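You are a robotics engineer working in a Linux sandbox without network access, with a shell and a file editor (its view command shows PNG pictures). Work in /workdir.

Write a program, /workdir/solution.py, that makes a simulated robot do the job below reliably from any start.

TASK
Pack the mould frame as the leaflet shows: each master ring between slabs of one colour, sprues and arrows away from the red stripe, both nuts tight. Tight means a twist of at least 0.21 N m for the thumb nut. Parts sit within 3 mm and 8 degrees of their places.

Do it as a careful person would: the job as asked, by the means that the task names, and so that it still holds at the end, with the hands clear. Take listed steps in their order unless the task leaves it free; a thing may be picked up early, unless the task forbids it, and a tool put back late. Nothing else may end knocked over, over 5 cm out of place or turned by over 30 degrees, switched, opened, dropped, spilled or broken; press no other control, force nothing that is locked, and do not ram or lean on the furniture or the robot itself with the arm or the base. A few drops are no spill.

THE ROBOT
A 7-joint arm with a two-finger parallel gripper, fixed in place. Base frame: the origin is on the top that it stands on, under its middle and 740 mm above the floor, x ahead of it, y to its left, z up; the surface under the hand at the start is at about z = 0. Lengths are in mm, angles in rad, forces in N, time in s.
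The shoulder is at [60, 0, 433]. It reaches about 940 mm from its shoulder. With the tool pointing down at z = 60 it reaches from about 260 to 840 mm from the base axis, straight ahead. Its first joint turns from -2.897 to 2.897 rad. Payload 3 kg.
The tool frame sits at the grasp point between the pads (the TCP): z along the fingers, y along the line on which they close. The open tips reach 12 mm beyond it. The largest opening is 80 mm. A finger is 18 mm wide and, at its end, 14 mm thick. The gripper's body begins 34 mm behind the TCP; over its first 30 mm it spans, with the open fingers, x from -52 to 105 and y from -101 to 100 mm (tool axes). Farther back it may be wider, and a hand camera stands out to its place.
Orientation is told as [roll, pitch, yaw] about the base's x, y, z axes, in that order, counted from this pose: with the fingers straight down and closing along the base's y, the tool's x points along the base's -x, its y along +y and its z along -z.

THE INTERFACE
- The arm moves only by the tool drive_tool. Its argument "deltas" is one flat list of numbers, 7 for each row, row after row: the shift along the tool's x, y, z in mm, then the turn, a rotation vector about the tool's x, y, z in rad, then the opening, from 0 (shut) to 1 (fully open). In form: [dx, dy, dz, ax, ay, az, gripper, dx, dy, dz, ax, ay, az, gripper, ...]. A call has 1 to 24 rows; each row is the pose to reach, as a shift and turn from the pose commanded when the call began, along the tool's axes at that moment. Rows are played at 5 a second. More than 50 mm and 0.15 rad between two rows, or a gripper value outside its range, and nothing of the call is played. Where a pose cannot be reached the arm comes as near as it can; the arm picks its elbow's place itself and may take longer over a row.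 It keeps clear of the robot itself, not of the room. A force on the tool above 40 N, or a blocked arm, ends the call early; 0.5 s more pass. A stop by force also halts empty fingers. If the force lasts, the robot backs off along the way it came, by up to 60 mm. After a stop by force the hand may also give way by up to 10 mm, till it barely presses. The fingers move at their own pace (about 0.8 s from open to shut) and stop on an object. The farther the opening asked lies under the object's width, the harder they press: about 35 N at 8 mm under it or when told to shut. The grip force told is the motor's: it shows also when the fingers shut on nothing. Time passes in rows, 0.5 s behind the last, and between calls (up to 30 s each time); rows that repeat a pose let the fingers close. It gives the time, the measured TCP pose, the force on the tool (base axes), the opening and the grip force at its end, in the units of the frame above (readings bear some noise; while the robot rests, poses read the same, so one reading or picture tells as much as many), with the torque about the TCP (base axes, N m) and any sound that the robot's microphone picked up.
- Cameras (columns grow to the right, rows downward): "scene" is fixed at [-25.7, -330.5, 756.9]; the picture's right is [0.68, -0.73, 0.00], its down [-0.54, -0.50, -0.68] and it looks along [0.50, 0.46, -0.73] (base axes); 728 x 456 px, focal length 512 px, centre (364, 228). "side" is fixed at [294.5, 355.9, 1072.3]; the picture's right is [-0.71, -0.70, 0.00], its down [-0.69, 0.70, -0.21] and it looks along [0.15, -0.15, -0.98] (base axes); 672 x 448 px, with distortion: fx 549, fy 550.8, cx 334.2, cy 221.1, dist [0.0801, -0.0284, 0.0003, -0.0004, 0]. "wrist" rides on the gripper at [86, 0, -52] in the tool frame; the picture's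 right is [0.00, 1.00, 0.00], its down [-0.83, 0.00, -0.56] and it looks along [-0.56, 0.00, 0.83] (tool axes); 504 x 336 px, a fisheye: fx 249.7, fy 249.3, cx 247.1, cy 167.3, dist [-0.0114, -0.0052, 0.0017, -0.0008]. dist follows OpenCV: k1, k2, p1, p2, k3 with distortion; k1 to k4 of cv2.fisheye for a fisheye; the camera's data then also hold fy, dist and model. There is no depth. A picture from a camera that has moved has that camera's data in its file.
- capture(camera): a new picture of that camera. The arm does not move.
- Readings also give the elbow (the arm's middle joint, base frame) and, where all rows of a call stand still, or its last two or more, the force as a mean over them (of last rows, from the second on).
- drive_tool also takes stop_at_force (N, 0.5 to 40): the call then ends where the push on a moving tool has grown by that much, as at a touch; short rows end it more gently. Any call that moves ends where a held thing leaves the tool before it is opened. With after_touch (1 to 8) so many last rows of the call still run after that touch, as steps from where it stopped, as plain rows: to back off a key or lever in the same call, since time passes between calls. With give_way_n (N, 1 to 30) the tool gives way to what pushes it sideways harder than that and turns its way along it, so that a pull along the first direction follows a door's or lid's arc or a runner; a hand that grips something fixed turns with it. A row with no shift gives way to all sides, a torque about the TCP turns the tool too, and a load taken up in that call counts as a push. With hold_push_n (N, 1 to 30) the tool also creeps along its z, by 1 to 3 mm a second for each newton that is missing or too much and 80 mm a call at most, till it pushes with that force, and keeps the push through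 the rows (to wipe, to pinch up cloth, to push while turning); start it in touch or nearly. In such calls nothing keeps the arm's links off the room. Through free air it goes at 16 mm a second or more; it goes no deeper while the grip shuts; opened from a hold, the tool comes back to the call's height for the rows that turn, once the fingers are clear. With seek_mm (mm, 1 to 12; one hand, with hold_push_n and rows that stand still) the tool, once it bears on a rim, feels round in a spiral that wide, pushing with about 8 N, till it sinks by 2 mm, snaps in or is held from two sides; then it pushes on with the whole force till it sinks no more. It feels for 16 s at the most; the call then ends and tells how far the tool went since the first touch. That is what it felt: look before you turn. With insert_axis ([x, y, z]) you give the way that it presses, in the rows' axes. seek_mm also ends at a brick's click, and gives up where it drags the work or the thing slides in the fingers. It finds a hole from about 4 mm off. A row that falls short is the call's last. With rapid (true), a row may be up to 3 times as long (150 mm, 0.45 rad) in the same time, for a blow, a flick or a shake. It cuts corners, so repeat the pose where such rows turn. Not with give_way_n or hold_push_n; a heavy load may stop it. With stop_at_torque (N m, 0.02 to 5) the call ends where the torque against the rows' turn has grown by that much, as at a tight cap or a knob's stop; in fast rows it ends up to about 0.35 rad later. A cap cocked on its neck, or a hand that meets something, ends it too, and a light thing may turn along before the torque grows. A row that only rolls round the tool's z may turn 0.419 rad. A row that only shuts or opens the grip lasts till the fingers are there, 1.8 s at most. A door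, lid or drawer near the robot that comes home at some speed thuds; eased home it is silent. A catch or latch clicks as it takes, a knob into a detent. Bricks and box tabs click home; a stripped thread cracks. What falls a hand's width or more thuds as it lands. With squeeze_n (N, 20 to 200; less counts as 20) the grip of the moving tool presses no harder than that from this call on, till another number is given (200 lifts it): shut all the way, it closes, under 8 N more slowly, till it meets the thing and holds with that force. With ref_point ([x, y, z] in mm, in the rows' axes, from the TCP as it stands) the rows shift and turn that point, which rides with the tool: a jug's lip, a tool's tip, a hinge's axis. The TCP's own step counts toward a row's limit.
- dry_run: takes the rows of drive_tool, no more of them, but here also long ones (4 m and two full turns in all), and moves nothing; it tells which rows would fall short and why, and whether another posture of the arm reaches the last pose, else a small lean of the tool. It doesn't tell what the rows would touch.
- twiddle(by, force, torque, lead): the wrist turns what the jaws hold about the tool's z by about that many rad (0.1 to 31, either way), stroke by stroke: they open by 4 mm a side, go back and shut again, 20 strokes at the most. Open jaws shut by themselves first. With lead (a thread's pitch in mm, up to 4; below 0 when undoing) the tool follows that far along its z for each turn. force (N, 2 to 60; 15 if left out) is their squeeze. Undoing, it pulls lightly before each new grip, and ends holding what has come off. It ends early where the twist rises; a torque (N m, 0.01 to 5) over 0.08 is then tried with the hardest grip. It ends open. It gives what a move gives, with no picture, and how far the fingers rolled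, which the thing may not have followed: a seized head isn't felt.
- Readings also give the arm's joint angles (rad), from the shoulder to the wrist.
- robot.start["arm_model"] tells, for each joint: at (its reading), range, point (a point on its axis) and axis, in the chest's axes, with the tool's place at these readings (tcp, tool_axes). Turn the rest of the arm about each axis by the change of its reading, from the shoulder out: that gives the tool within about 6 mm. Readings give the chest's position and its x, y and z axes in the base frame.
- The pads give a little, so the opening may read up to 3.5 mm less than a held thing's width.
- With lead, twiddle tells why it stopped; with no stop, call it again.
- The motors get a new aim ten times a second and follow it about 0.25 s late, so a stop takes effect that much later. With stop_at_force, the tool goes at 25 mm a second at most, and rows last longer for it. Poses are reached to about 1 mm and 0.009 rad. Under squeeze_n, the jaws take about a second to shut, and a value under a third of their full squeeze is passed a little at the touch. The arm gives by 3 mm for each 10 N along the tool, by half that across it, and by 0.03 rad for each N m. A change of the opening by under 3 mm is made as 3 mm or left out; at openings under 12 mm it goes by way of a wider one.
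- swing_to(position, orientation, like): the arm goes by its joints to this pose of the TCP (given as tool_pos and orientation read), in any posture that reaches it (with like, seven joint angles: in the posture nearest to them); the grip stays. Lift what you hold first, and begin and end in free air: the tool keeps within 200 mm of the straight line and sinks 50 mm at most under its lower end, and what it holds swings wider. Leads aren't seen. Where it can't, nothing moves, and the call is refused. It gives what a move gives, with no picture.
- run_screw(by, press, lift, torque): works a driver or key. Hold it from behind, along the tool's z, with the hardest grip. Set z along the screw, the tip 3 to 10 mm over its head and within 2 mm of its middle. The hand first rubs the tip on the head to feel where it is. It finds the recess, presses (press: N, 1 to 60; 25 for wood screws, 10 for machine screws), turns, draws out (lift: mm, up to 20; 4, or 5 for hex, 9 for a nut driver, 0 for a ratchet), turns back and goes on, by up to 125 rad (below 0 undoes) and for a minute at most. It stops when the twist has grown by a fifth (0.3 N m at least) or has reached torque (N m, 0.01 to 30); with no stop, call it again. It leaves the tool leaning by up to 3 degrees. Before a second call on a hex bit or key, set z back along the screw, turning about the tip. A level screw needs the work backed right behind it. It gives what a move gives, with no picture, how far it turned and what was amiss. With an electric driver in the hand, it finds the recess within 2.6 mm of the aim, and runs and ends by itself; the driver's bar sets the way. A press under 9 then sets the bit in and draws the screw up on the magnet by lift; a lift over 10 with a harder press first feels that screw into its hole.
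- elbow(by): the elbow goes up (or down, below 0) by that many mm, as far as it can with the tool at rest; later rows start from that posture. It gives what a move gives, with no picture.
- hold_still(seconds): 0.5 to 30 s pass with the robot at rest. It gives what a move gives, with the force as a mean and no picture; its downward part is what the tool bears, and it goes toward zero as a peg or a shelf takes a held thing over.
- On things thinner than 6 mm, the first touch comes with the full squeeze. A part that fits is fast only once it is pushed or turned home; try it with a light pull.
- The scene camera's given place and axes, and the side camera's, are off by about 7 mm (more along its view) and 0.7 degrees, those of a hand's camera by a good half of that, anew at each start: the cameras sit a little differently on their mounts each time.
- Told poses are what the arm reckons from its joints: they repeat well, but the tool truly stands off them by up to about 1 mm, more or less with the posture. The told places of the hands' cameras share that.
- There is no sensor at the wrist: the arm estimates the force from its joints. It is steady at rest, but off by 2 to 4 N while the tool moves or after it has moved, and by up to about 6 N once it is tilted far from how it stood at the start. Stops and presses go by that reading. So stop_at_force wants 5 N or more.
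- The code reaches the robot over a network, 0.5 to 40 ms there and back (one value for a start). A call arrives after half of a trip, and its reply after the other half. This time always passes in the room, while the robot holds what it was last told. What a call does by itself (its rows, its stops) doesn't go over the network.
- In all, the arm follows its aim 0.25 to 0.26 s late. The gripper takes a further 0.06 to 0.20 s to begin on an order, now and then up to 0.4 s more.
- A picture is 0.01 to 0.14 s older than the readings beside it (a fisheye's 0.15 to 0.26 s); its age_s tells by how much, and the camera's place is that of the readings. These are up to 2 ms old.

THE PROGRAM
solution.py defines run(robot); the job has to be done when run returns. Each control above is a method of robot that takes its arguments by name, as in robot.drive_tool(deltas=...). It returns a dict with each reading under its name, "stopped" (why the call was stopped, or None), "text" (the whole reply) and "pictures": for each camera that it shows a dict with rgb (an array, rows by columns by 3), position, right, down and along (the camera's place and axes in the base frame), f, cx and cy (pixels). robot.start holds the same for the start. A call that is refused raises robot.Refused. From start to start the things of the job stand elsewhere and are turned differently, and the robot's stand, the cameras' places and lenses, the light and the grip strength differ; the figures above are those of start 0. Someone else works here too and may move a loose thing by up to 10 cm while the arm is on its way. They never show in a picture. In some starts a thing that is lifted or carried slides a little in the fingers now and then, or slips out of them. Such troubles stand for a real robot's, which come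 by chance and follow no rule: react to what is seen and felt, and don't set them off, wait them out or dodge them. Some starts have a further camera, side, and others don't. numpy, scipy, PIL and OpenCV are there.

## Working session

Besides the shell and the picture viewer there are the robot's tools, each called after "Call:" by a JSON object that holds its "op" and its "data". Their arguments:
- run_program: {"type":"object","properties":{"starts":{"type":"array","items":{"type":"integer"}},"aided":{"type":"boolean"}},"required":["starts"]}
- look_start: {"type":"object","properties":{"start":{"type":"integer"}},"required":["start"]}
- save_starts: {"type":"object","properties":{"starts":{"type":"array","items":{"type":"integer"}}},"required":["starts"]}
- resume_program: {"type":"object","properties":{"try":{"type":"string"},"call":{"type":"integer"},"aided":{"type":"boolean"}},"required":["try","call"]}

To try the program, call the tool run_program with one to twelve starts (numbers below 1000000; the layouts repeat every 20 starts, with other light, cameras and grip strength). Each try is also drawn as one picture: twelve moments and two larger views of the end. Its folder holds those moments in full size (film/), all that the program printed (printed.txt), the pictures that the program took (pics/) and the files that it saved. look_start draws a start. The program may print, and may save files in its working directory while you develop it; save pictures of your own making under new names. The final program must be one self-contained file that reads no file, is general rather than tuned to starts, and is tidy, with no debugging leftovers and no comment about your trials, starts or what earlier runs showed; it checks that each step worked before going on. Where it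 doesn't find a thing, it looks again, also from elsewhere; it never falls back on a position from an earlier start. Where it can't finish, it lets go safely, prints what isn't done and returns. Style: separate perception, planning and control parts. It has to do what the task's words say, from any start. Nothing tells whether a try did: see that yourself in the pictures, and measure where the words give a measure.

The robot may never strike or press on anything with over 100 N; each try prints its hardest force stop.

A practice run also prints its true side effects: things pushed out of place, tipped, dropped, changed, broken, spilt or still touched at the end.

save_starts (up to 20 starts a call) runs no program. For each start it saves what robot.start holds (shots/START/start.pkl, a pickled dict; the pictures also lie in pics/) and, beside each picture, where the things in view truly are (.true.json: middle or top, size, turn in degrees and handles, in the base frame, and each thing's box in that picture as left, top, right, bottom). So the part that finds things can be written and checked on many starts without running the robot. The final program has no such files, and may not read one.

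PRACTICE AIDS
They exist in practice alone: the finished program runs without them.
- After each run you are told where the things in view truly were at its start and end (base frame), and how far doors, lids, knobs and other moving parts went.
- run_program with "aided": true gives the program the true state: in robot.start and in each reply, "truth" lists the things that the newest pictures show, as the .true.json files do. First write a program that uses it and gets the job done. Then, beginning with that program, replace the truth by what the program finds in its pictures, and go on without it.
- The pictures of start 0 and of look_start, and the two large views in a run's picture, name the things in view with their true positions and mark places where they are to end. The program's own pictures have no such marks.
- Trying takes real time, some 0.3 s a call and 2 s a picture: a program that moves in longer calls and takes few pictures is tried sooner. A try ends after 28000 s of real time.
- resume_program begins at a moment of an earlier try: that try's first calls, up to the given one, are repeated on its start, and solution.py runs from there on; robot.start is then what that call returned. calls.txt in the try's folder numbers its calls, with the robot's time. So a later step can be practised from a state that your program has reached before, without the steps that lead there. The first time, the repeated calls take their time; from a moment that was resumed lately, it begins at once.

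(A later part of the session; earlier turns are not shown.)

```bash
cd /workdir && wc -l src/*.py && cat src/00_head.py src/10_models.py
```

```text
  104 src/00_head.py
  241 src/10_models.py
  515 src/20_perception.py
  337 src/30_planning.py
  157 src/40_control.py
  399 src/50_job.py
 1753 total
"""Packs the mould frame: pins, frame, beds, rings, frame, covers, press plate, nuts.

Lengths are in mm and angles in rad. A pose is a 4 x 4 matrix in the robot's base frame.
A part's own frame lies under its middle, z up; its y is the way of its sprue or arrow.
"""
import itertools

import cv2
import numpy as np
from scipy.spatial.transform import Rotation


# ======================================================================================
# Geometry
# ======================================================================================

def pose(x=0.0, y=0.0, z=0.0, yaw=0.0):
    c, s = np.cos(yaw), np.sin(yaw)
    return np.array([[c, -s, 0, x], [s, c, 0, y], [0, 0, 1, z], [0, 0, 0, 1]], float)


def rigid(axes, origin):
    frame = np.eye(4)
    frame[:3, :3], frame[:3, 3] = axes, origin
    return frame


def poses_of(turns, origins):
    frames = np.tile(np.eye(4), (len(origins), 1, 1))
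    frames[:, :3, :3], frames[:, :3, 3] = turns.as_matrix(), origins
    return frames


def motion(step):
    """The pose of six numbers: a shift and a rotation vector."""
    return rigid(Rotation.from_rotvec(step[3:]).as_matrix(), step[:3])


def step_of(frame):
    return np.r_[frame[:3, 3], Rotation.from_matrix(frame[:3, :3]).as_rotvec()]


def turn(x=0.0, y=0.0, z=0.0):
    return motion([0, 0, 0, x, y, z])


def about(point, change):
    """A turn or other motion, made about a point."""
    return pose(*point) @ change @ pose(*-point)


def inverse(frame):
    return rigid(frame[:3, :3].T, -frame[:3, :3].T @ frame[:3, 3])


def carry(frame, points):
    return np.asarray(points, float) @ frame[:3, :3].T + frame[:3, 3]


def carry_each(frames, points):
    """The points as each of many poses carries them."""
    return points @ frames[:, :3, :3].transpose(0, 2, 1) + frames[:, None, :3, 3]


def raised(frame, by):
    return pose(z=by) @ frame


def at_height(frame, z):
    return raised(frame, z - frame[2, 3])


def yaw_of(frame):
    return np.arctan2(-frame[0, 1], frame[1, 1])


def tilt_of(frame):
    return np.arccos(np.clip(frame[2, 2], -1, 1))


def apart(a, b):
    return np.linalg.norm(a[:2, 3] - b[:2, 3])


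def wrap(angle, period=2 * np.pi):
    return (angle + period / 2) % period - period / 2


def unit(vectors):
    return vectors / (np.linalg.norm(vectors, axis=-1, keepdims=True) + 1e-12)


def grid(radius, cell, z=0.0):
    steps = np.arange(-int(radius / cell), int(radius / cell) + 1) * cell
    x, y = np.meshgrid(steps, steps)
    return np.dstack([x, y, np.full(x.shape, z)])


def box_distance(points, low, high):
    """Signed distance of points from an axis-parallel box."""
    out = np.maximum(np.subtract(low, points), np.subtract(points, high))
    return np.linalg.norm(np.maximum(out, 0), axis=-1) + np.minimum(out.max(axis=-1), 0)


# ======================================================================================
# Shapes of the parts and of the hand
# ======================================================================================
# An edge is a row of six numbers: a point on it and its direction.

def polyline(corners, z, pitch, closed=True):
    corners = [np.array([x, y, z], float) for x, y in corners]
    rows = []
    for a, b in zip(corners, corners[1:] + corners[:closed]):
        count = max(1, int((np.linalg.norm(b - a) - 2) / pitch))
        rows += [np.r_[a + (b - a) * (k + 1) / (count + 1), unit(b - a)] for k in range(count)]
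    return np.array(rows)


class Rect:
    def __init__(self, width, depth, x=0.0, y=0.0):
        self.half, self.middle = np.array([width, depth]) / 2, np.array([x, y])
        self.reach = self.half.max()

    def distance(self, points):
        return box_distance(points[..., :2], self.middle - self.half, self.middle + self.half)

    def rim(self, z, pitch):
        signs = np.array([[-1, -1], [1, -1], [1, 1], [-1, 1]])
        return polyline(self.middle + signs * self.half, z, pitch)


class Disc:
    def __init__(self, radius, x=0.0, y=0.0):
        self.radius, self.middle = radius, np.array([x, y])
        self.reach = radius

    def distance(self, points):
        return np.linalg.norm(points[..., :2] - self.middle, axis=-1) - self.radius

    def rim(self, z, pitch):
        count = int(2 * np.pi * self.radius / min(pitch, 2.0))
        a = np.arange(count) * 2 * np.pi / count
        out = np.c_[np.cos(a), np.sin(a)]
        return np.c_[self.middle + self.radius * out, 0 * a + z, -out[:, 1], out[:, 0], 0 * a]


class Prism:
    """An upright body with holes through it."""

    def __init__(self, outline, foot, top, colour, holes=()):
        self.outline, self.foot, self.top, self.colour, self.holes = outline, foot, top, colour, holes

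    def plan_distance(self, points):
        distance = self.outline.distance(points)
        for hole in self.holes:
            distance = np.maximum(distance, -hole.distance(points))
        return distance

    def contains(self, points):
        inside = (points[..., 2] > self.foot) & (points[..., 2] < self.top)
        inside[inside] = self.plan_distance(points[inside]) < -0.02
        return inside

    def rims(self, pitch):
        tops = [shape.rim(self.top, pitch) for shape in (self.outline, *self.holes)]
        return np.vstack(tops + [self.outline.rim(self.foot, pitch)[::2]])

    def spots(self, pitch):
        """Points spread over the top face."""
        points = grid(self.outline.reach, pitch, self.top).reshape(-1, 3) + [*self.outline.middle, 0]
        return points[self.plan_distance(points) < -0.3]

    def contours(self, eye):
        if isinstance(self.outline, Rect):
            return np.zeros((0, 6))
        (x, y), radius = self.outline.middle, self.outline.radius
        return Rod((x, y, self.foot), (x, y, self.top), radius, radius, self.colour).contours(eye)


class Rod:
    """A cylinder or cone from point a to point b. `ends` says which end faces show a rim."""

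    def __init__(self, a, b, radius_a, radius_b, colour, ends=()):
        self.a, self.b = np.array(a, float), np.array(b, float)
        self.radii, self.colour, self.ends = (radius_a, radius_b), colour, ends
        self.length, self.axis = np.linalg.norm(self.b - self.a), unit(self.b - self.a)

    def distance(self, points):
        along = (points - self.a) @ self.axis
        across = np.linalg.norm(points - self.a - along[..., None] * self.axis, axis=-1)
        across -= np.interp(along, (0, self.length), self.radii)
        return np.maximum(across, np.abs(along - self.length / 2) - self.length / 2)

    def plan_distance(self, points):
        return self.distance(points * [1, 1, 0] + [0, 0, (self.a[2] + self.b[2]) / 2])

    def contains(self, points):
        return self.distance(points) < -0.1

    def rims(self, pitch):
        axes = Rotation.align_vectors([self.axis], [[0, 0, 1]])[0].as_matrix()
        rims = [Disc(self.radii[end]).rim(end * self.length, pitch) for end in self.ends]
        return np.vstack([np.c_[self.a + r[:, :3] @ axes.T, r[:, 3:] @ axes.T] for r in rims] + [np.zeros((0, 6))])

    def spots(self, pitch):
        return np.linspace(self.a, self.b, int(self.length / pitch) + 2)[1:-1]

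    def contours(self, eye):
        share = np.linspace(0, 1, max(3, int(self.length / 1.5) + 1))[1:-1, None]
        side = unit(np.cross(self.axis, eye - self.a))
        rows = []
        for sign in (-1, 1):
            a, b = self.a + sign * self.radii[0] * side, self.b + sign * self.radii[1] * side
            rows.append(np.c_[a + share * (b - a), np.tile(unit(b - a), (len(share), 1))])
        return np.vstack(rows)


class Model:
    """The shape and colours of a kind of part.

    `level` is the height of its main top face, and `period` the turn after which it looks
    the same (0 for a round part). `marks` are further edges, `paint` coloured patches, and
    `rests` the tilts about its y, in degrees, at which it can lie on the bench.
    """

    def __init__(self, name, bodies, level, period, pitch, marks=(), paint=(), rests=(0,)):
        self.name, self.bodies, self.level, self.period = name, bodies, level, period
        self.marks, self.paint, self.rests = marks, paint, np.radians(rests)
        self.rims = np.vstack([body.rims(pitch) for body in bodies] + list(marks))
        sides = [body.contours(eye)[:, :3] for body in bodies for eye in 300 * np.eye(3)[:2]]
        self.points = np.vstack([self.rims[:, :3]] + sides + [body.spots(9) for body in bodies])
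        self.low, self.high = self.points.min(axis=0), self.points.max(axis=0)
        self.radius = np.linalg.norm(self.points[:, :2], axis=1).max()
        self.span = np.linalg.norm(self.high - self.low)

    def nearest_rest(self, tilt):
        return self.rests[np.abs(self.rests - tilt).argmin()]

    def edges(self, eye):
        return np.vstack([self.rims] + [body.contours(eye) for body in self.bodies])

    def plan_distance(self, points):
        return np.min([body.plan_distance(points) for body in self.bodies], axis=0)

    def hides(self, points, eye):
        """Which points (own frame) the part hides from the eye."""
        reach = np.r_[0.6, 1.2, 2:12:1.5, 12:100:3]
        rays = points[:, None] + reach[:, None] * unit(eye - points)[:, None]
        near = np.all((rays > self.low - 5) & (rays < self.high + 5), axis=-1)
        near[near] = np.any([body.contains(rays[near]) for body in self.bodies], axis=0)
        return near.any(axis=1)


class Stack:
    """The base plate with what is packed on it, as one model. Its things have poses on the plate."""

    def __init__(self, base):
        self.things, self.radius, self.period = [base], base.model.radius, base.model.period

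    def edges(self, eye):
        own = [(thing.pose, thing.model.edges(carry(inverse(thing.pose), eye))) for thing in self.things]
        return np.vstack([np.c_[carry(place, rows[:, :3]), rows[:, 3:] @ place[:3, :3].T] for place, rows in own])

    def hides(self, points, eye):
        hidden = np.zeros(len(points), bool)
        for thing in self.things[::-1]:
            back = inverse(thing.pose)
            hidden[~hidden] = thing.model.hides(carry(back, points[~hidden]), carry(back, eye))
        return hidden


COLOURS = ("pink", "orange", "blue")          # as the leaflet has them, along the base plate's x
WINDOWS = (-58.0, 0.0, 58.0)
STUDS = ((-96.0, 0.0), (96.0, 0.0))
BUSHES = ((-96.0, -29.0), (96.0, 29.0))
BASE_TOP, LAYER, PLATE_THICK, STUD_TOP = 14.0, 12.0, 6.0, 56.0
CAVITY_Y = -8.0
PITCH = 1.25                                  # of the studs' thread


def slab_models(colour):
    body = [Prism(Rect(44.9, 60.8), 2, LAYER, colour)]
    groove = Disc(12.2, 0, CAVITY_Y).rim(LAYER, 2)
    cavity = [groove[(np.abs(groove[:, 0]) > 3) | (groove[:, 1] < CAVITY_Y)], Disc(7.25, 0, CAVITY_Y).rim(LAYER, 2)]
    cavity += [polyline([(3.0 * side, 4), (5.4 * side, 30)], LAYER, 2, closed=False) for side in (-1, 1)]
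    half = [(2.85, -19.5), (2.85, 5.8), (11.1, 5.8)]
    arrow = polyline(half + [(0, 23.6)] + [(-x, y) for x, y in half[::-1]], LAYER, 1.5)
    return (Model(f"{colour} bed", body, LAYER, 2 * np.pi, 3, cavity),
            Model(f"{colour} cover", body, LAYER, 2 * np.pi, 3, [arrow]))


def squashed(slab, across, width):
    """A slab as it looks when a grip across it, or else along it, presses it to this width."""
    body = slab.bodies[0]
    size = 2 * body.outline.half
    strain = 1 - (width + 0.15) / size[0 if across else 1]
    scale = 1 + strain * np.array([-1, 0.3] if across else [0.3, -1])
    marks = [rows * [*scale, 1, 1, 1, 1] for rows in slab.marks]
    return Model(slab.name, [Prism(Rect(*size * scale), body.foot, body.top, body.colour)], LAYER, slab.period, 3, marks)


HOLES = [Disc(4.3, x, y) for x, y in STUDS + BUSHES]
STRIPE = Rect(200, 9, 0, -49.5)
BASE = Model("base plate",
             [Prism(Rect(240, 108), 0, BASE_TOP, "grey")]
             + [Rod((x, y, 37), (x, y, STUD_TOP), 3.7, 3.7, "grey", ends=[1]) for x, y in STUDS],
             BASE_TOP, 2 * np.pi, 5,
             [polyline([(-100, -54), (-100, -45), (100, -45), (100, -54)], BASE_TOP, 3, closed=False)]
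             + [Disc(radius, x, y).rim(BASE_TOP, 1.5) for x, y in BUSHES for radius in (3.55, 7.65)],
             paint=[(STRIPE, "red")])
HOLDER = Model("pin holder", [Prism(Rect(100, 40), 0, 12, "grey")], 12, np.pi, 3)
PIN = Model("guide pin", [Rod((0, 0, 3), (0, 0, 35), 3.8, 3.8, "brass"),
                          Rod((0, 0, 35), (0, 0, 38), 3.8, 2.8, "brass", ends=[1]),
                          Rod((0, 0, 0), (0, 0, 3), 2.8, 3.8, "brass", ends=[0])], 38, 0, 1.5, rests=(0, 90))
FRAME = Model("window frame",
              [Prism(Rect(222, 86), 0, LAYER, "grey", HOLES + [Rect(46.2, 62.2, x) for x in WINDOWS])],
              LAYER, np.pi, 5)
PLATE = Model("press plate", [Prism(Rect(222, 86), 0, PLATE_THICK, "grey", HOLES),
                              Prism(Rect(59, 13), PLATE_THICK, 28, "grey")], PLATE_THICK, np.pi, 4)
RING = Model("master ring", [Prism(Disc(11.1), 0, 9, "grey", [Disc(9.6)]),
                             Rod((0, 11, 4.5), (0, 27, 4.5), 1.8, 1.8, "brass"),
                             Rod((0, 27, 4.5), (0, 36.5, 4.5), 1.8, 4.4, "brass", ends=[1])],
             9, 2 * np.pi, 2, rests=(0, 90))
NUT = Model("thumb nut", [Prism(Disc(8), 0, 6, "brass"), Prism(Disc(14.7), 6, 16, "brass", [Disc(4.6)])],
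            16, 0, 2, [Disc(4.6).rim(0, 2)], rests=(0, 42, 90, 179.9))
BEDS, COVERS = zip(*[slab_models(colour) for colour in COLOURS])
SLABS = BEDS + COVERS
LEAFLET, LEAFLET_LEAN = Rect(420, 297, 0, 148.5), turn(x=np.radians(60))   # it stands on its foot edge

TIP = 12.0                                    # how far the pads reach beyond the TCP


def finger_boxes(opening):
    """The fingers as boxes (low corner, high corner) in the tool frame."""
    gap = opening / 2
    right = [((-9, gap, -10), (9, gap + 14, TIP)), ((-10, gap + 6, -18), (10, gap + 21, -7)),
             ((-11, gap + 9, -45), (11, gap + 27, -16))]
    return right + [((low[0], -high[1], low[2]), (high[0], -low[1], high[2])) for low, high in right]


HAND_BOXES = [((-45, -101, -45), (36, 101, -34)), ((-52, -101, -260), (36, 101, -45)),
              ((36, -25, -56), (98, 25, -48)), ((36, -25, -260), (108, 25, -56))]
STAND = np.vstack([Rect(356, 362, -21, 44).rim(z, 8)[:, :3] for z in (78, 100)])   # the plate under the arm
```

```bash
cd /workdir && cat src/30_planning.py
```

```text
# ======================================================================================
# Planning
# ======================================================================================

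DOWN = turn(y=np.pi)                          # the tool's axes with the fingers straight down


def lean_of(tool):
    """The rotation vector that tips the fingers from straight down to where they point."""
    return unit(np.cross((0, 0, -1), tool[:3, 2])) * (np.pi - tilt_of(tool))


def heading_of(tool):
    """The tool's yaw without its lean."""
    return yaw_of(turn(*-lean_of(tool)) @ tool)


class Reach:
    """Which tool poses the arm can take, and at which joint angles."""

    def __init__(self, start):
        model, chest = start["arm_model"], np.array(start["chest position"])
        self.points, self.axes = model["point"] + chest, unit(np.array(model["axis"]))
        self.angles = np.array(model["at"])
        self.tool = rigid(Rotation.from_matrix(np.transpose(model["tool_axes"])).as_matrix(), model["tcp"] + chest)
        self.shoulder, elbow, wrist = self.points[[1, 3, 5]]
        self.stretch = np.linalg.norm(elbow - self.shoulder) + np.linalg.norm(wrist - elbow)
        x, y, z = carry(inverse(self.tool), wrist)
        self.crank, self.hand = np.hypot(x, y), -z
        self.roll_middle, self.roll_half = -np.mean(model["range"][6]), np.ptp(model["range"][6]) / 2

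    def radius(self, point):
        return np.linalg.norm(point[:2] - self.shoulder[:2])

    def bearing(self, point):
        return np.arctan2(point[1] - self.shoulder[1], point[0] - self.shoulder[0])

    def roll(self, tool):
        """How far the last joint is from the middle of its range."""
        return wrap(yaw_of(tool) - self.bearing(carry(tool, (0, 0, -self.hand))) - self.roll_middle)

    def slack(self, tool):
        """The room that is left to the nearest limit; below 0 the pose is out of reach."""
        x, y, z = carry(inverse(tool), self.shoulder) + [0, 0, self.hand]
        span = np.hypot(np.hypot(x, y) - self.crank, z)
        off_column = self.radius(carry(tool, (0, 0, -self.hand))) - 225
        outward = unit(tool[:2, 3] - self.shoulder[:2]) @ tool[:2, 2]
        wrist = min(self.roll_half - 0.12 - abs(self.roll(tool)), 0.4 + self.radius(tool[:, 3]) / 2000 - outward)
        return min(self.stretch - 3 - span, span - 222, off_column, 100 * wrist)

    def tool_at(self, angles):
        frame = np.eye(4)
        turns = Rotation.from_rotvec(self.axes * (angles - self.angles)[:, None]).as_matrix()
        for axes, point in zip(turns, self.points):
            frame = frame @ rigid(axes, point - axes @ point)
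        return frame @ self.tool

    def posture(self, tool, like=None):
        """The joint angles for a tool pose: near the given ones, else with the elbow upright."""
        if like is None:
            like = np.array([self.bearing(tool[:, 3]), 0.7, 0, 2.0, 0, 0.4, -self.roll(tool) - self.roll_middle])
        angles, scale, twists = like.copy(), np.array([1, 1, 1, 300, 300, 300]), [2, 4]
        for _ in range(12):
            back = inverse(self.tool_at(angles))
            slopes = np.array([scale * step_of(back @ self.tool_at(angles + d)) * 1e3 for d in np.eye(7) / 1e3]).T
            gaps = np.r_[scale * step_of(back @ tool), 30 * (like - angles)[twists]]
            change = np.linalg.lstsq(np.vstack([slopes, 30 * np.eye(7)[twists]]), gaps, rcond=None)[0]
            angles += change * 0.4 / max(0.4, np.abs(change).max())
        return angles


def clearance(tool, opening, obstacles):
    """The least distance of the hand from the obstacles' points."""
    points = carry(inverse(tool), obstacles)
    points = points[np.abs(points[:, :2]).max(axis=1) < 140]
    return min(box_distance(points, *box).min(initial=30) for box in finger_boxes(opening) + HAND_BOXES)


def lowest(tool, boxes):
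    corners = [corner for low, high in boxes for corner in itertools.product(*zip(low, high))]
    return carry(tool, corners)[:, 2].min()


def clears_bench(tool, opening):
    return lowest(tool, finger_boxes(opening)) > 0.4 and lowest(tool, HAND_BOXES) > 4


def hold_at(x, y, tips, yaw, lean=0.0):
    """The tool's pose over a point, with the finger tips at the height `tips`."""
    return pose(x, y, tips + TIP * np.cos(lean) + 9 * abs(np.sin(lean)), yaw) @ DOWN @ turn(y=lean)


class Grasp:
    """The tool's pose in a part's frame, with the width between the pads."""

    def __init__(self, tool, width, cost=0.0, spare=10.0):
        self.tool, self.width, self.cost, self.opening = tool, width, cost, min(80.0, width + spare)


ACROSS, ALONG, ALL_ROUND = (np.pi / 2, -np.pi / 2), (0, np.pi), np.radians(np.arange(0, 360, 15))
NUT_GRIP, NUT_WIDTH = 4.0, 29.5               # the height of the finger tips on a nut, and their gap


def fitting_grasps(model):
    """The grasps with which a part can be put in its place."""
    if model is PIN:
        leans = np.radians(np.arange(-24, 25, 6))
        return [Grasp(hold_at(0, 0, 18, yaw, lean), 7.5) for yaw in ALL_ROUND for lean in leans]
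    if model is NUT:
        return [Grasp(hold_at(0, 0, NUT_GRIP, yaw), NUT_WIDTH) for yaw in ALL_ROUND]
    if model is FRAME:
        return [Grasp(hold_at(0, 0, 2, yaw), 69.8) for yaw in ACROSS]
    if model is PLATE:
        return [Grasp(hold_at(0, 0, 9, yaw), 60) for yaw in ACROSS]
    if model is RING:
        skews = (-0.6, -0.3, 0, 0.3, 0.6)
        return [Grasp(hold_at(0, 0, 1.8, yaw + skew), 22.2, 4 * abs(skew)) for yaw in ACROSS for skew in skews]
    return ([Grasp(hold_at(0, 0, 4, yaw), 44.9) for yaw in ACROSS]
            + [Grasp(hold_at(0, 0, 4, yaw), 60.8, 2) for yaw in ALONG])


def fetching_grasps(model):
    """The grasps with which a part can be shifted to where it is easier to take."""
    if model is PIN:
        return fitting_grasps(model)
    if model is NUT:
        holds = [(0, 0, tips, yaw, NUT_WIDTH, tips / 2, 10) for yaw in ALL_ROUND for tips in (4, 10)]
    elif model is FRAME:
        bars = [(0, y, 69.8, abs(y) / 3) for y in (-18, -9, 0, 9, 18)]
        bars += [(-29, 0, 11.8, 2), (29, 0, 11.8, 2), (-96, 0, 30, 6), (96, 0, 30, 6)]
        holds = [(x, y, 2, yaw, width, cost, 10) for x, y, width, cost in bars for yaw in ACROSS]
    elif model is PLATE:
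        holds = [(0, 0, 9, yaw, 60, 0, 10) for yaw in ACROSS] + [(0, 0, 9, yaw, 13, 2, 10) for yaw in ALONG]
    elif model is RING:
        holds = [(0, 0, tips, yaw + skew, 22.2, abs(skew) + tips, 8)
                 for yaw in ACROSS for skew in np.linspace(-0.75, 0.75, 7) for tips in (1.8, 5.5)]
        holds += [(0, 12.7, 1.2, yaw, 47.6, 5, 8) for yaw in ALONG] + [(0, 29, 1.2, yaw, 8, 7, 10) for yaw in ACROSS]
    else:
        sides = [(0, y, yaw, 44.9) for y in (-24, -12, 0, 12, 24) for yaw in ACROSS]
        sides += [(x, 0, yaw, 60.8) for x in (-17, -9, 0, 9, 17) for yaw in ALONG]
        holds = [(x, y, tips, yaw + skew, width, abs(x + y) / 6 + tips + 25 * abs(skew), 10 + 40 * abs(skew))
                 for x, y, yaw, width in sides for tips, skew in ((2, 0), (7, 0), (2, -0.25), (2, 0.25))]
    leans = np.radians(np.arange(-20, 41, 5))
    return [Grasp(hold_at(x, y, tips, yaw, lean), *rest) for x, y, tips, yaw, *rest in holds for lean in leans]


def turning_grasps(part):
    """The grasps along its y with which a part that has tipped over can be turned back."""
    pivots = {PIN: [(0, z, 7.5) for z in (7, 19, 31)], NUT: [(0, 11, NUT_WIDTH)], RING: [(12.7, 4.5, 47.6)]}
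    on_pads = ((0, 4), (0, 9), (-4, 8), (4, 8), (-6.5, 10), (6.5, 10))
    upright = turn(y=np.arctan2(part.pose[2, 0], part.pose[2, 2]))
    turns = [upright @ pose(yaw=yaw) @ DOWN @ turn(y=lean) for yaw in ALONG for lean in np.radians(np.arange(-36, 55, 3))]
    return [Grasp(pose(0, y, z) @ axes @ pose(-u, 0, -v), width, np.hypot(u, v) / 2 + abs(z - 19) / 12)
            for y, z, width in pivots.get(part.model, ()) for axes in turns for u, v in on_pads]


def end_grasps(part):
    """The grasps on the foot and the top of a part that lies on its side."""
    length, ways = part.model.high[2], itertools.product(ALL_ROUND, ACROSS, (-6, 0, 6))
    return [Grasp(pose(0, 0, length / 2, yaw) @ turn(x=side) @ pose(aside, 0, -9), length, 12 + abs(aside) / 2, 8)
            for yaw, side, aside in ways]


def turned_back(part):
    """The part on the bench, turned towards upright as far as one grasp allows. A pin stands on either end."""
    rest = part.model.nearest_rest(tilt_of(part.pose))
    tilts = (0, np.pi) if part.model is PIN else [max(0, rest - np.radians(76))]
    return [part.tipped(tilt).grounded() for tilt in tilts if rest]


def keeping_clear(grasps, parts):
    """The grasps with which the hand keeps off the bench for at least one of the parts' poses."""
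    return [grasp for grasp in grasps if any(clears_bench(part.pose @ grasp.tool, grasp.opening) for part in parts)]


def equal_poses(model, place):
    """The poses in which the part looks as it does in this one."""
    return [place @ pose(yaw=yaw) for yaw in np.arange(0, 2 * np.pi - 0.01, model.period or np.pi / 12)]


class Step:
    """A part and its seat on the base plate.

    Counted from the seat, the part is lined up at `hover` and comes to rest at `rest`,
    and the finger tips have to stay over `rim`.
    """

    def __init__(self, model, seat, hover, rim, rest=0.0):
        self.model, self.seat, self.hover, self.rim, self.rest = model, seat, hover, rim, rest


def packing_steps():
    first, second, top = BASE_TOP, BASE_TOP + LAYER, BASE_TOP + 2 * LAYER
    over_studs, thread = STUD_TOP + 3, 6 * PITCH
    return ([Step(PIN, pose(x, y, 5, -0.7 * np.sign(x)), 12, 9) for x, y in BUSHES]
            + [Step(FRAME, pose(z=first), over_studs - first, 0)]
            + [Step(bed, pose(x, 0, first), 15, LAYER) for bed, x in zip(BEDS, WINDOWS)]
            + [Step(RING, pose(x, CAVITY_Y, second - 4.5), 8, 4.5) for x in WINDOWS]
            + [Step(FRAME, pose(z=second), over_studs - second, 4.5)]
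            + [Step(cover, pose(x, 0, second), 15, LAYER) for cover, x in zip(COVERS, WINDOWS)]
            + [Step(PLATE, pose(z=top), over_studs - top, 0)]
            + [Step(NUT, pose(x, y, top + PLATE_THICK), over_studs - top - PLATE_THICK, 0, thread) for x, y in STUDS])


class Planner:
    def __init__(self, reach):
        self.reach = reach
        self.area = np.float32([reach.shoulder[:2]])          # the outline of what is known to be bench

    def note_bench(self, point):
        self.area = cv2.convexHull(np.float32([*self.area, point[:2]]))[:, 0]

    def off_bench(self, point):
        return -cv2.pointPolygonTest(self.area, point[:2].tolist(), True)

    def cost(self, tool, opening, obstacles):
        """How awkward a tool pose is; infinite where it is out of reach or would collide."""
        slack = min(self.reach.slack(tool), self.reach.slack(raised(tool, 40)))
        if slack < 0 or not clears_bench(tool, opening) or self.off_bench(carry(tool, (0, 0, -self.reach.hand))) > 110:
            return np.inf
        room = clearance(tool, opening, obstacles)
        return np.inf if room < 0.2 else 30 / (slack + 5) + 12 / (room + 1)

    def ranked(self, grasps, part, obstacles):
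        """The grasps that are possible, with their costs, the best first."""
        options = []
        for grasp in grasps:
            tool = part.pose @ grasp.tool
            options.append((grasp.cost + 12 * (np.pi - tilt_of(tool)) + self.cost(tool, grasp.opening, obstacles), grasp))
        return sorted((option for option in options if option[0] < np.inf), key=lambda option: option[0])

    def grasp_to_fit(self, part, seat, obstacles):
        """The cost of the best grasp to bring a part to its seat, that grasp, and the part's pose there."""
        best = (np.inf, None, None)
        if not part.is_level:
            return best
        for taking, grasp in self.ranked(fitting_grasps(part.model), part, obstacles)[:10]:
            for place in equal_poses(part.model, seat):
                tool = place @ grasp.tool
                off_front = abs(wrap(yaw_of(tool) - yaw_of(seat) - np.pi / 2))
                rolled = abs(self.reach.roll(tool) - self.reach.roll(part.pose @ grasp.tool))
                cost = taking + off_front + rolled / 3
                if cost < best[0]:
                    cost += self.cost(raised(tool, 10), grasp.width + 6, obstacles) / 2
                    best = min(best, (cost, grasp, place), key=lambda option: option[0])
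        return best

    def free_places(self, part, obstacles, raised_floor):
        """The part at free places on the bench, or on a thing that serves as a floor; the nearest first."""
        changes = itertools.product(grid(342, 18).reshape(-1, 3), ALL_ROUND[::3] - np.pi)
        for shift, yaw in sorted(changes, key=lambda change: np.linalg.norm(change[0]) + 80 * abs(change[1])):
            middle = part.middle + shift
            if self.off_bench(middle) < 0 and 290 < self.reach.radius(middle) < 740:
                foot = raised_floor.model.level if raised_floor and raised_floor.gap(middle) < -18 else 0
                there = Thing(part.model, about(part.middle, pose(*shift[:2], foot, yaw)) @ part.pose)
                beside = obstacles[(obstacles[:, 2] > foot + 1) & (obstacles[:, 2] < 101)]
                if there.gap(beside).min() > max(12, 30 - part.model.radius):
                    yield there

    def is_handy(self, part, seat, obstacles):
        """Whether a part at this pose is easy to take to its seat."""
        grasp = self.grasp_to_fit(part, seat, obstacles)[1]
        return grasp is not None and self.cost(part.pose @ grasp.tool, grasp.opening, obstacles) < 3

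    def grasp_to_fetch(self, part, seat, obstacles, raised_floor):
        """A grasp and a free pose at which the part stands more upright, or else is easier to take; or None."""
        def first_easy(options, there):
            return next((g for g in options if self.cost(there.pose @ g.tool, g.opening, obstacles) < 4), None)

        grasps = fetching_grasps(part.model) + ([] if part.is_level else turning_grasps(part) + end_grasps(part))
        grasps = [grasp for _, grasp in self.ranked(grasps, part, obstacles)]
        resting = part.tipped(part.model.nearest_rest(tilt_of(part.pose))).grounded()
        onward = keeping_clear(keeping_clear(turning_grasps(resting), turned_back(resting)), [resting])
        for goal in turned_back(part) + [resting]:
            suited = keeping_clear(grasps, [goal])[:12]
            for there in self.free_places(goal, obstacles, raised_floor) if suited else ():
                grasp = first_easy(suited, there)
                if grasp and (goal is not resting or first_easy(onward, there) or self.is_handy(there, seat, obstacles)):
                    return grasp, there.pose
        return None

    def viewpoint(self, target, height, obstacles, yaw, avoid=()):
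        """A tool pose, near this yaw but not near those to avoid, from which the hand camera sees a point well."""
        options = []
        slants = (0.45, 0.3, 0.6, 0.1, 0.75, -0.1)
        for turned, slant, aside, lift in itertools.product(ALL_ROUND - np.pi, slants, (0, -0.5, 0.5), (0, 50, 110, 180)):
            eye = height + lift + 52 - target[2]
            tool = pose(*target[:2], height + lift, yaw + turned) @ pose(86 - eye * np.tan(slant), eye * aside) @ DOWN
            repeated = sum(abs(wrap(yaw + turned - yaw_of(other))) < 1.3 for other in avoid)
            options.append((abs(turned) + 3 * abs(slant - 0.45) + 4 * abs(aside) + lift / 40 + 8 * repeated, tool))
        for _, tool in sorted(options, key=lambda option: option[0]):
            if self.reach.slack(tool) > 15 and clearance(tool, 80, obstacles) > 12:
                return tool
        return None

    def between(self, a, b, share):
        """A pose on the way from a to b that keeps the last joint within its range."""
        spin = wrap(heading_of(b) - heading_of(a))
        wanted = self.reach.roll(b) - self.reach.roll(a) + self.reach.bearing(b[:, 3]) - self.reach.bearing(a[:, 3])
        spin += 2 * np.pi * np.round((wanted - spin) / (2 * np.pi)) * (abs(spin) > 0.2)
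        axes = turn(*(1 - share) * lean_of(a) + share * lean_of(b)) @ pose(yaw=heading_of(a) + share * spin) @ DOWN
        return rigid(axes[:3, :3], a[:3, 3] + share * (b[:3, 3] - a[:3, 3]))

    def swing(self, tool, angles, goal, obstacles):
        """Poses over the tool and over the goal between which the arm can go by its joints, and its last angles."""
        for height in range(100, 420, 40):
            ends = [at_height(end, max(end[2, 3], height)) for end in (tool, goal)]
            first, last = self.reach.posture(ends[0], angles), self.reach.posture(ends[1])
            way = [self.reach.tool_at(first + share * (last - first)) for share in np.linspace(0, 1, 25)[1:-1]]
            if all(lowest(p, finger_boxes(80) + HAND_BOXES) > 62 and clearance(p, 80, obstacles) > 12 for p in way):
                return ends[0], ends[1], last
        return None

    def safe_height(self, tool, load, obstacles):
        """The least height at which the tool, and a load in the tool's frame, pass over this place."""
        height = 75.0
        if load:
            carried = Thing(load.model, tool @ load.pose)
            standing = obstacles[len(STAND):]
            under = standing[carried.gap(standing) < 22, 2].max(initial=16 if load.model.radius < 60 else 42)
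            height = under + 12 + tool[2, 3] - carried.points[:, 2].min()
        while height < 330 and clearance(at_height(tool, height), 80, obstacles) < 8:
            height += 10
        return height

    def route(self, a, b, load, obstacles):
        """Waypoints from a to b that stay low but clear, and keep off the arm's column."""
        turned = max(abs(self.reach.roll(b) - self.reach.roll(a)), np.linalg.norm(lean_of(b) - lean_of(a)))
        count = int(max(apart(a, b) / 30, turned / 0.26)) + 1
        way = [self.between(a, b, k / count) for k in range(count + 1)]
        least = min(280.0, self.reach.radius(a[:, 3]), self.reach.radius(b[:, 3]))
        for tool in way:
            tool[:2, 3] += unit(tool[:2, 3] - self.reach.shoulder[:2]) * max(0, least - self.reach.radius(tool[:, 3]))
        heights = [a[2, 3]] + [self.safe_height(tool, load, obstacles) for tool in way[1:-1]] + [b[2, 3]]
        return [at_height(tool, max(heights[max(k - 1, 0):k + 2])) for k, tool in enumerate(way)] + [b]
```

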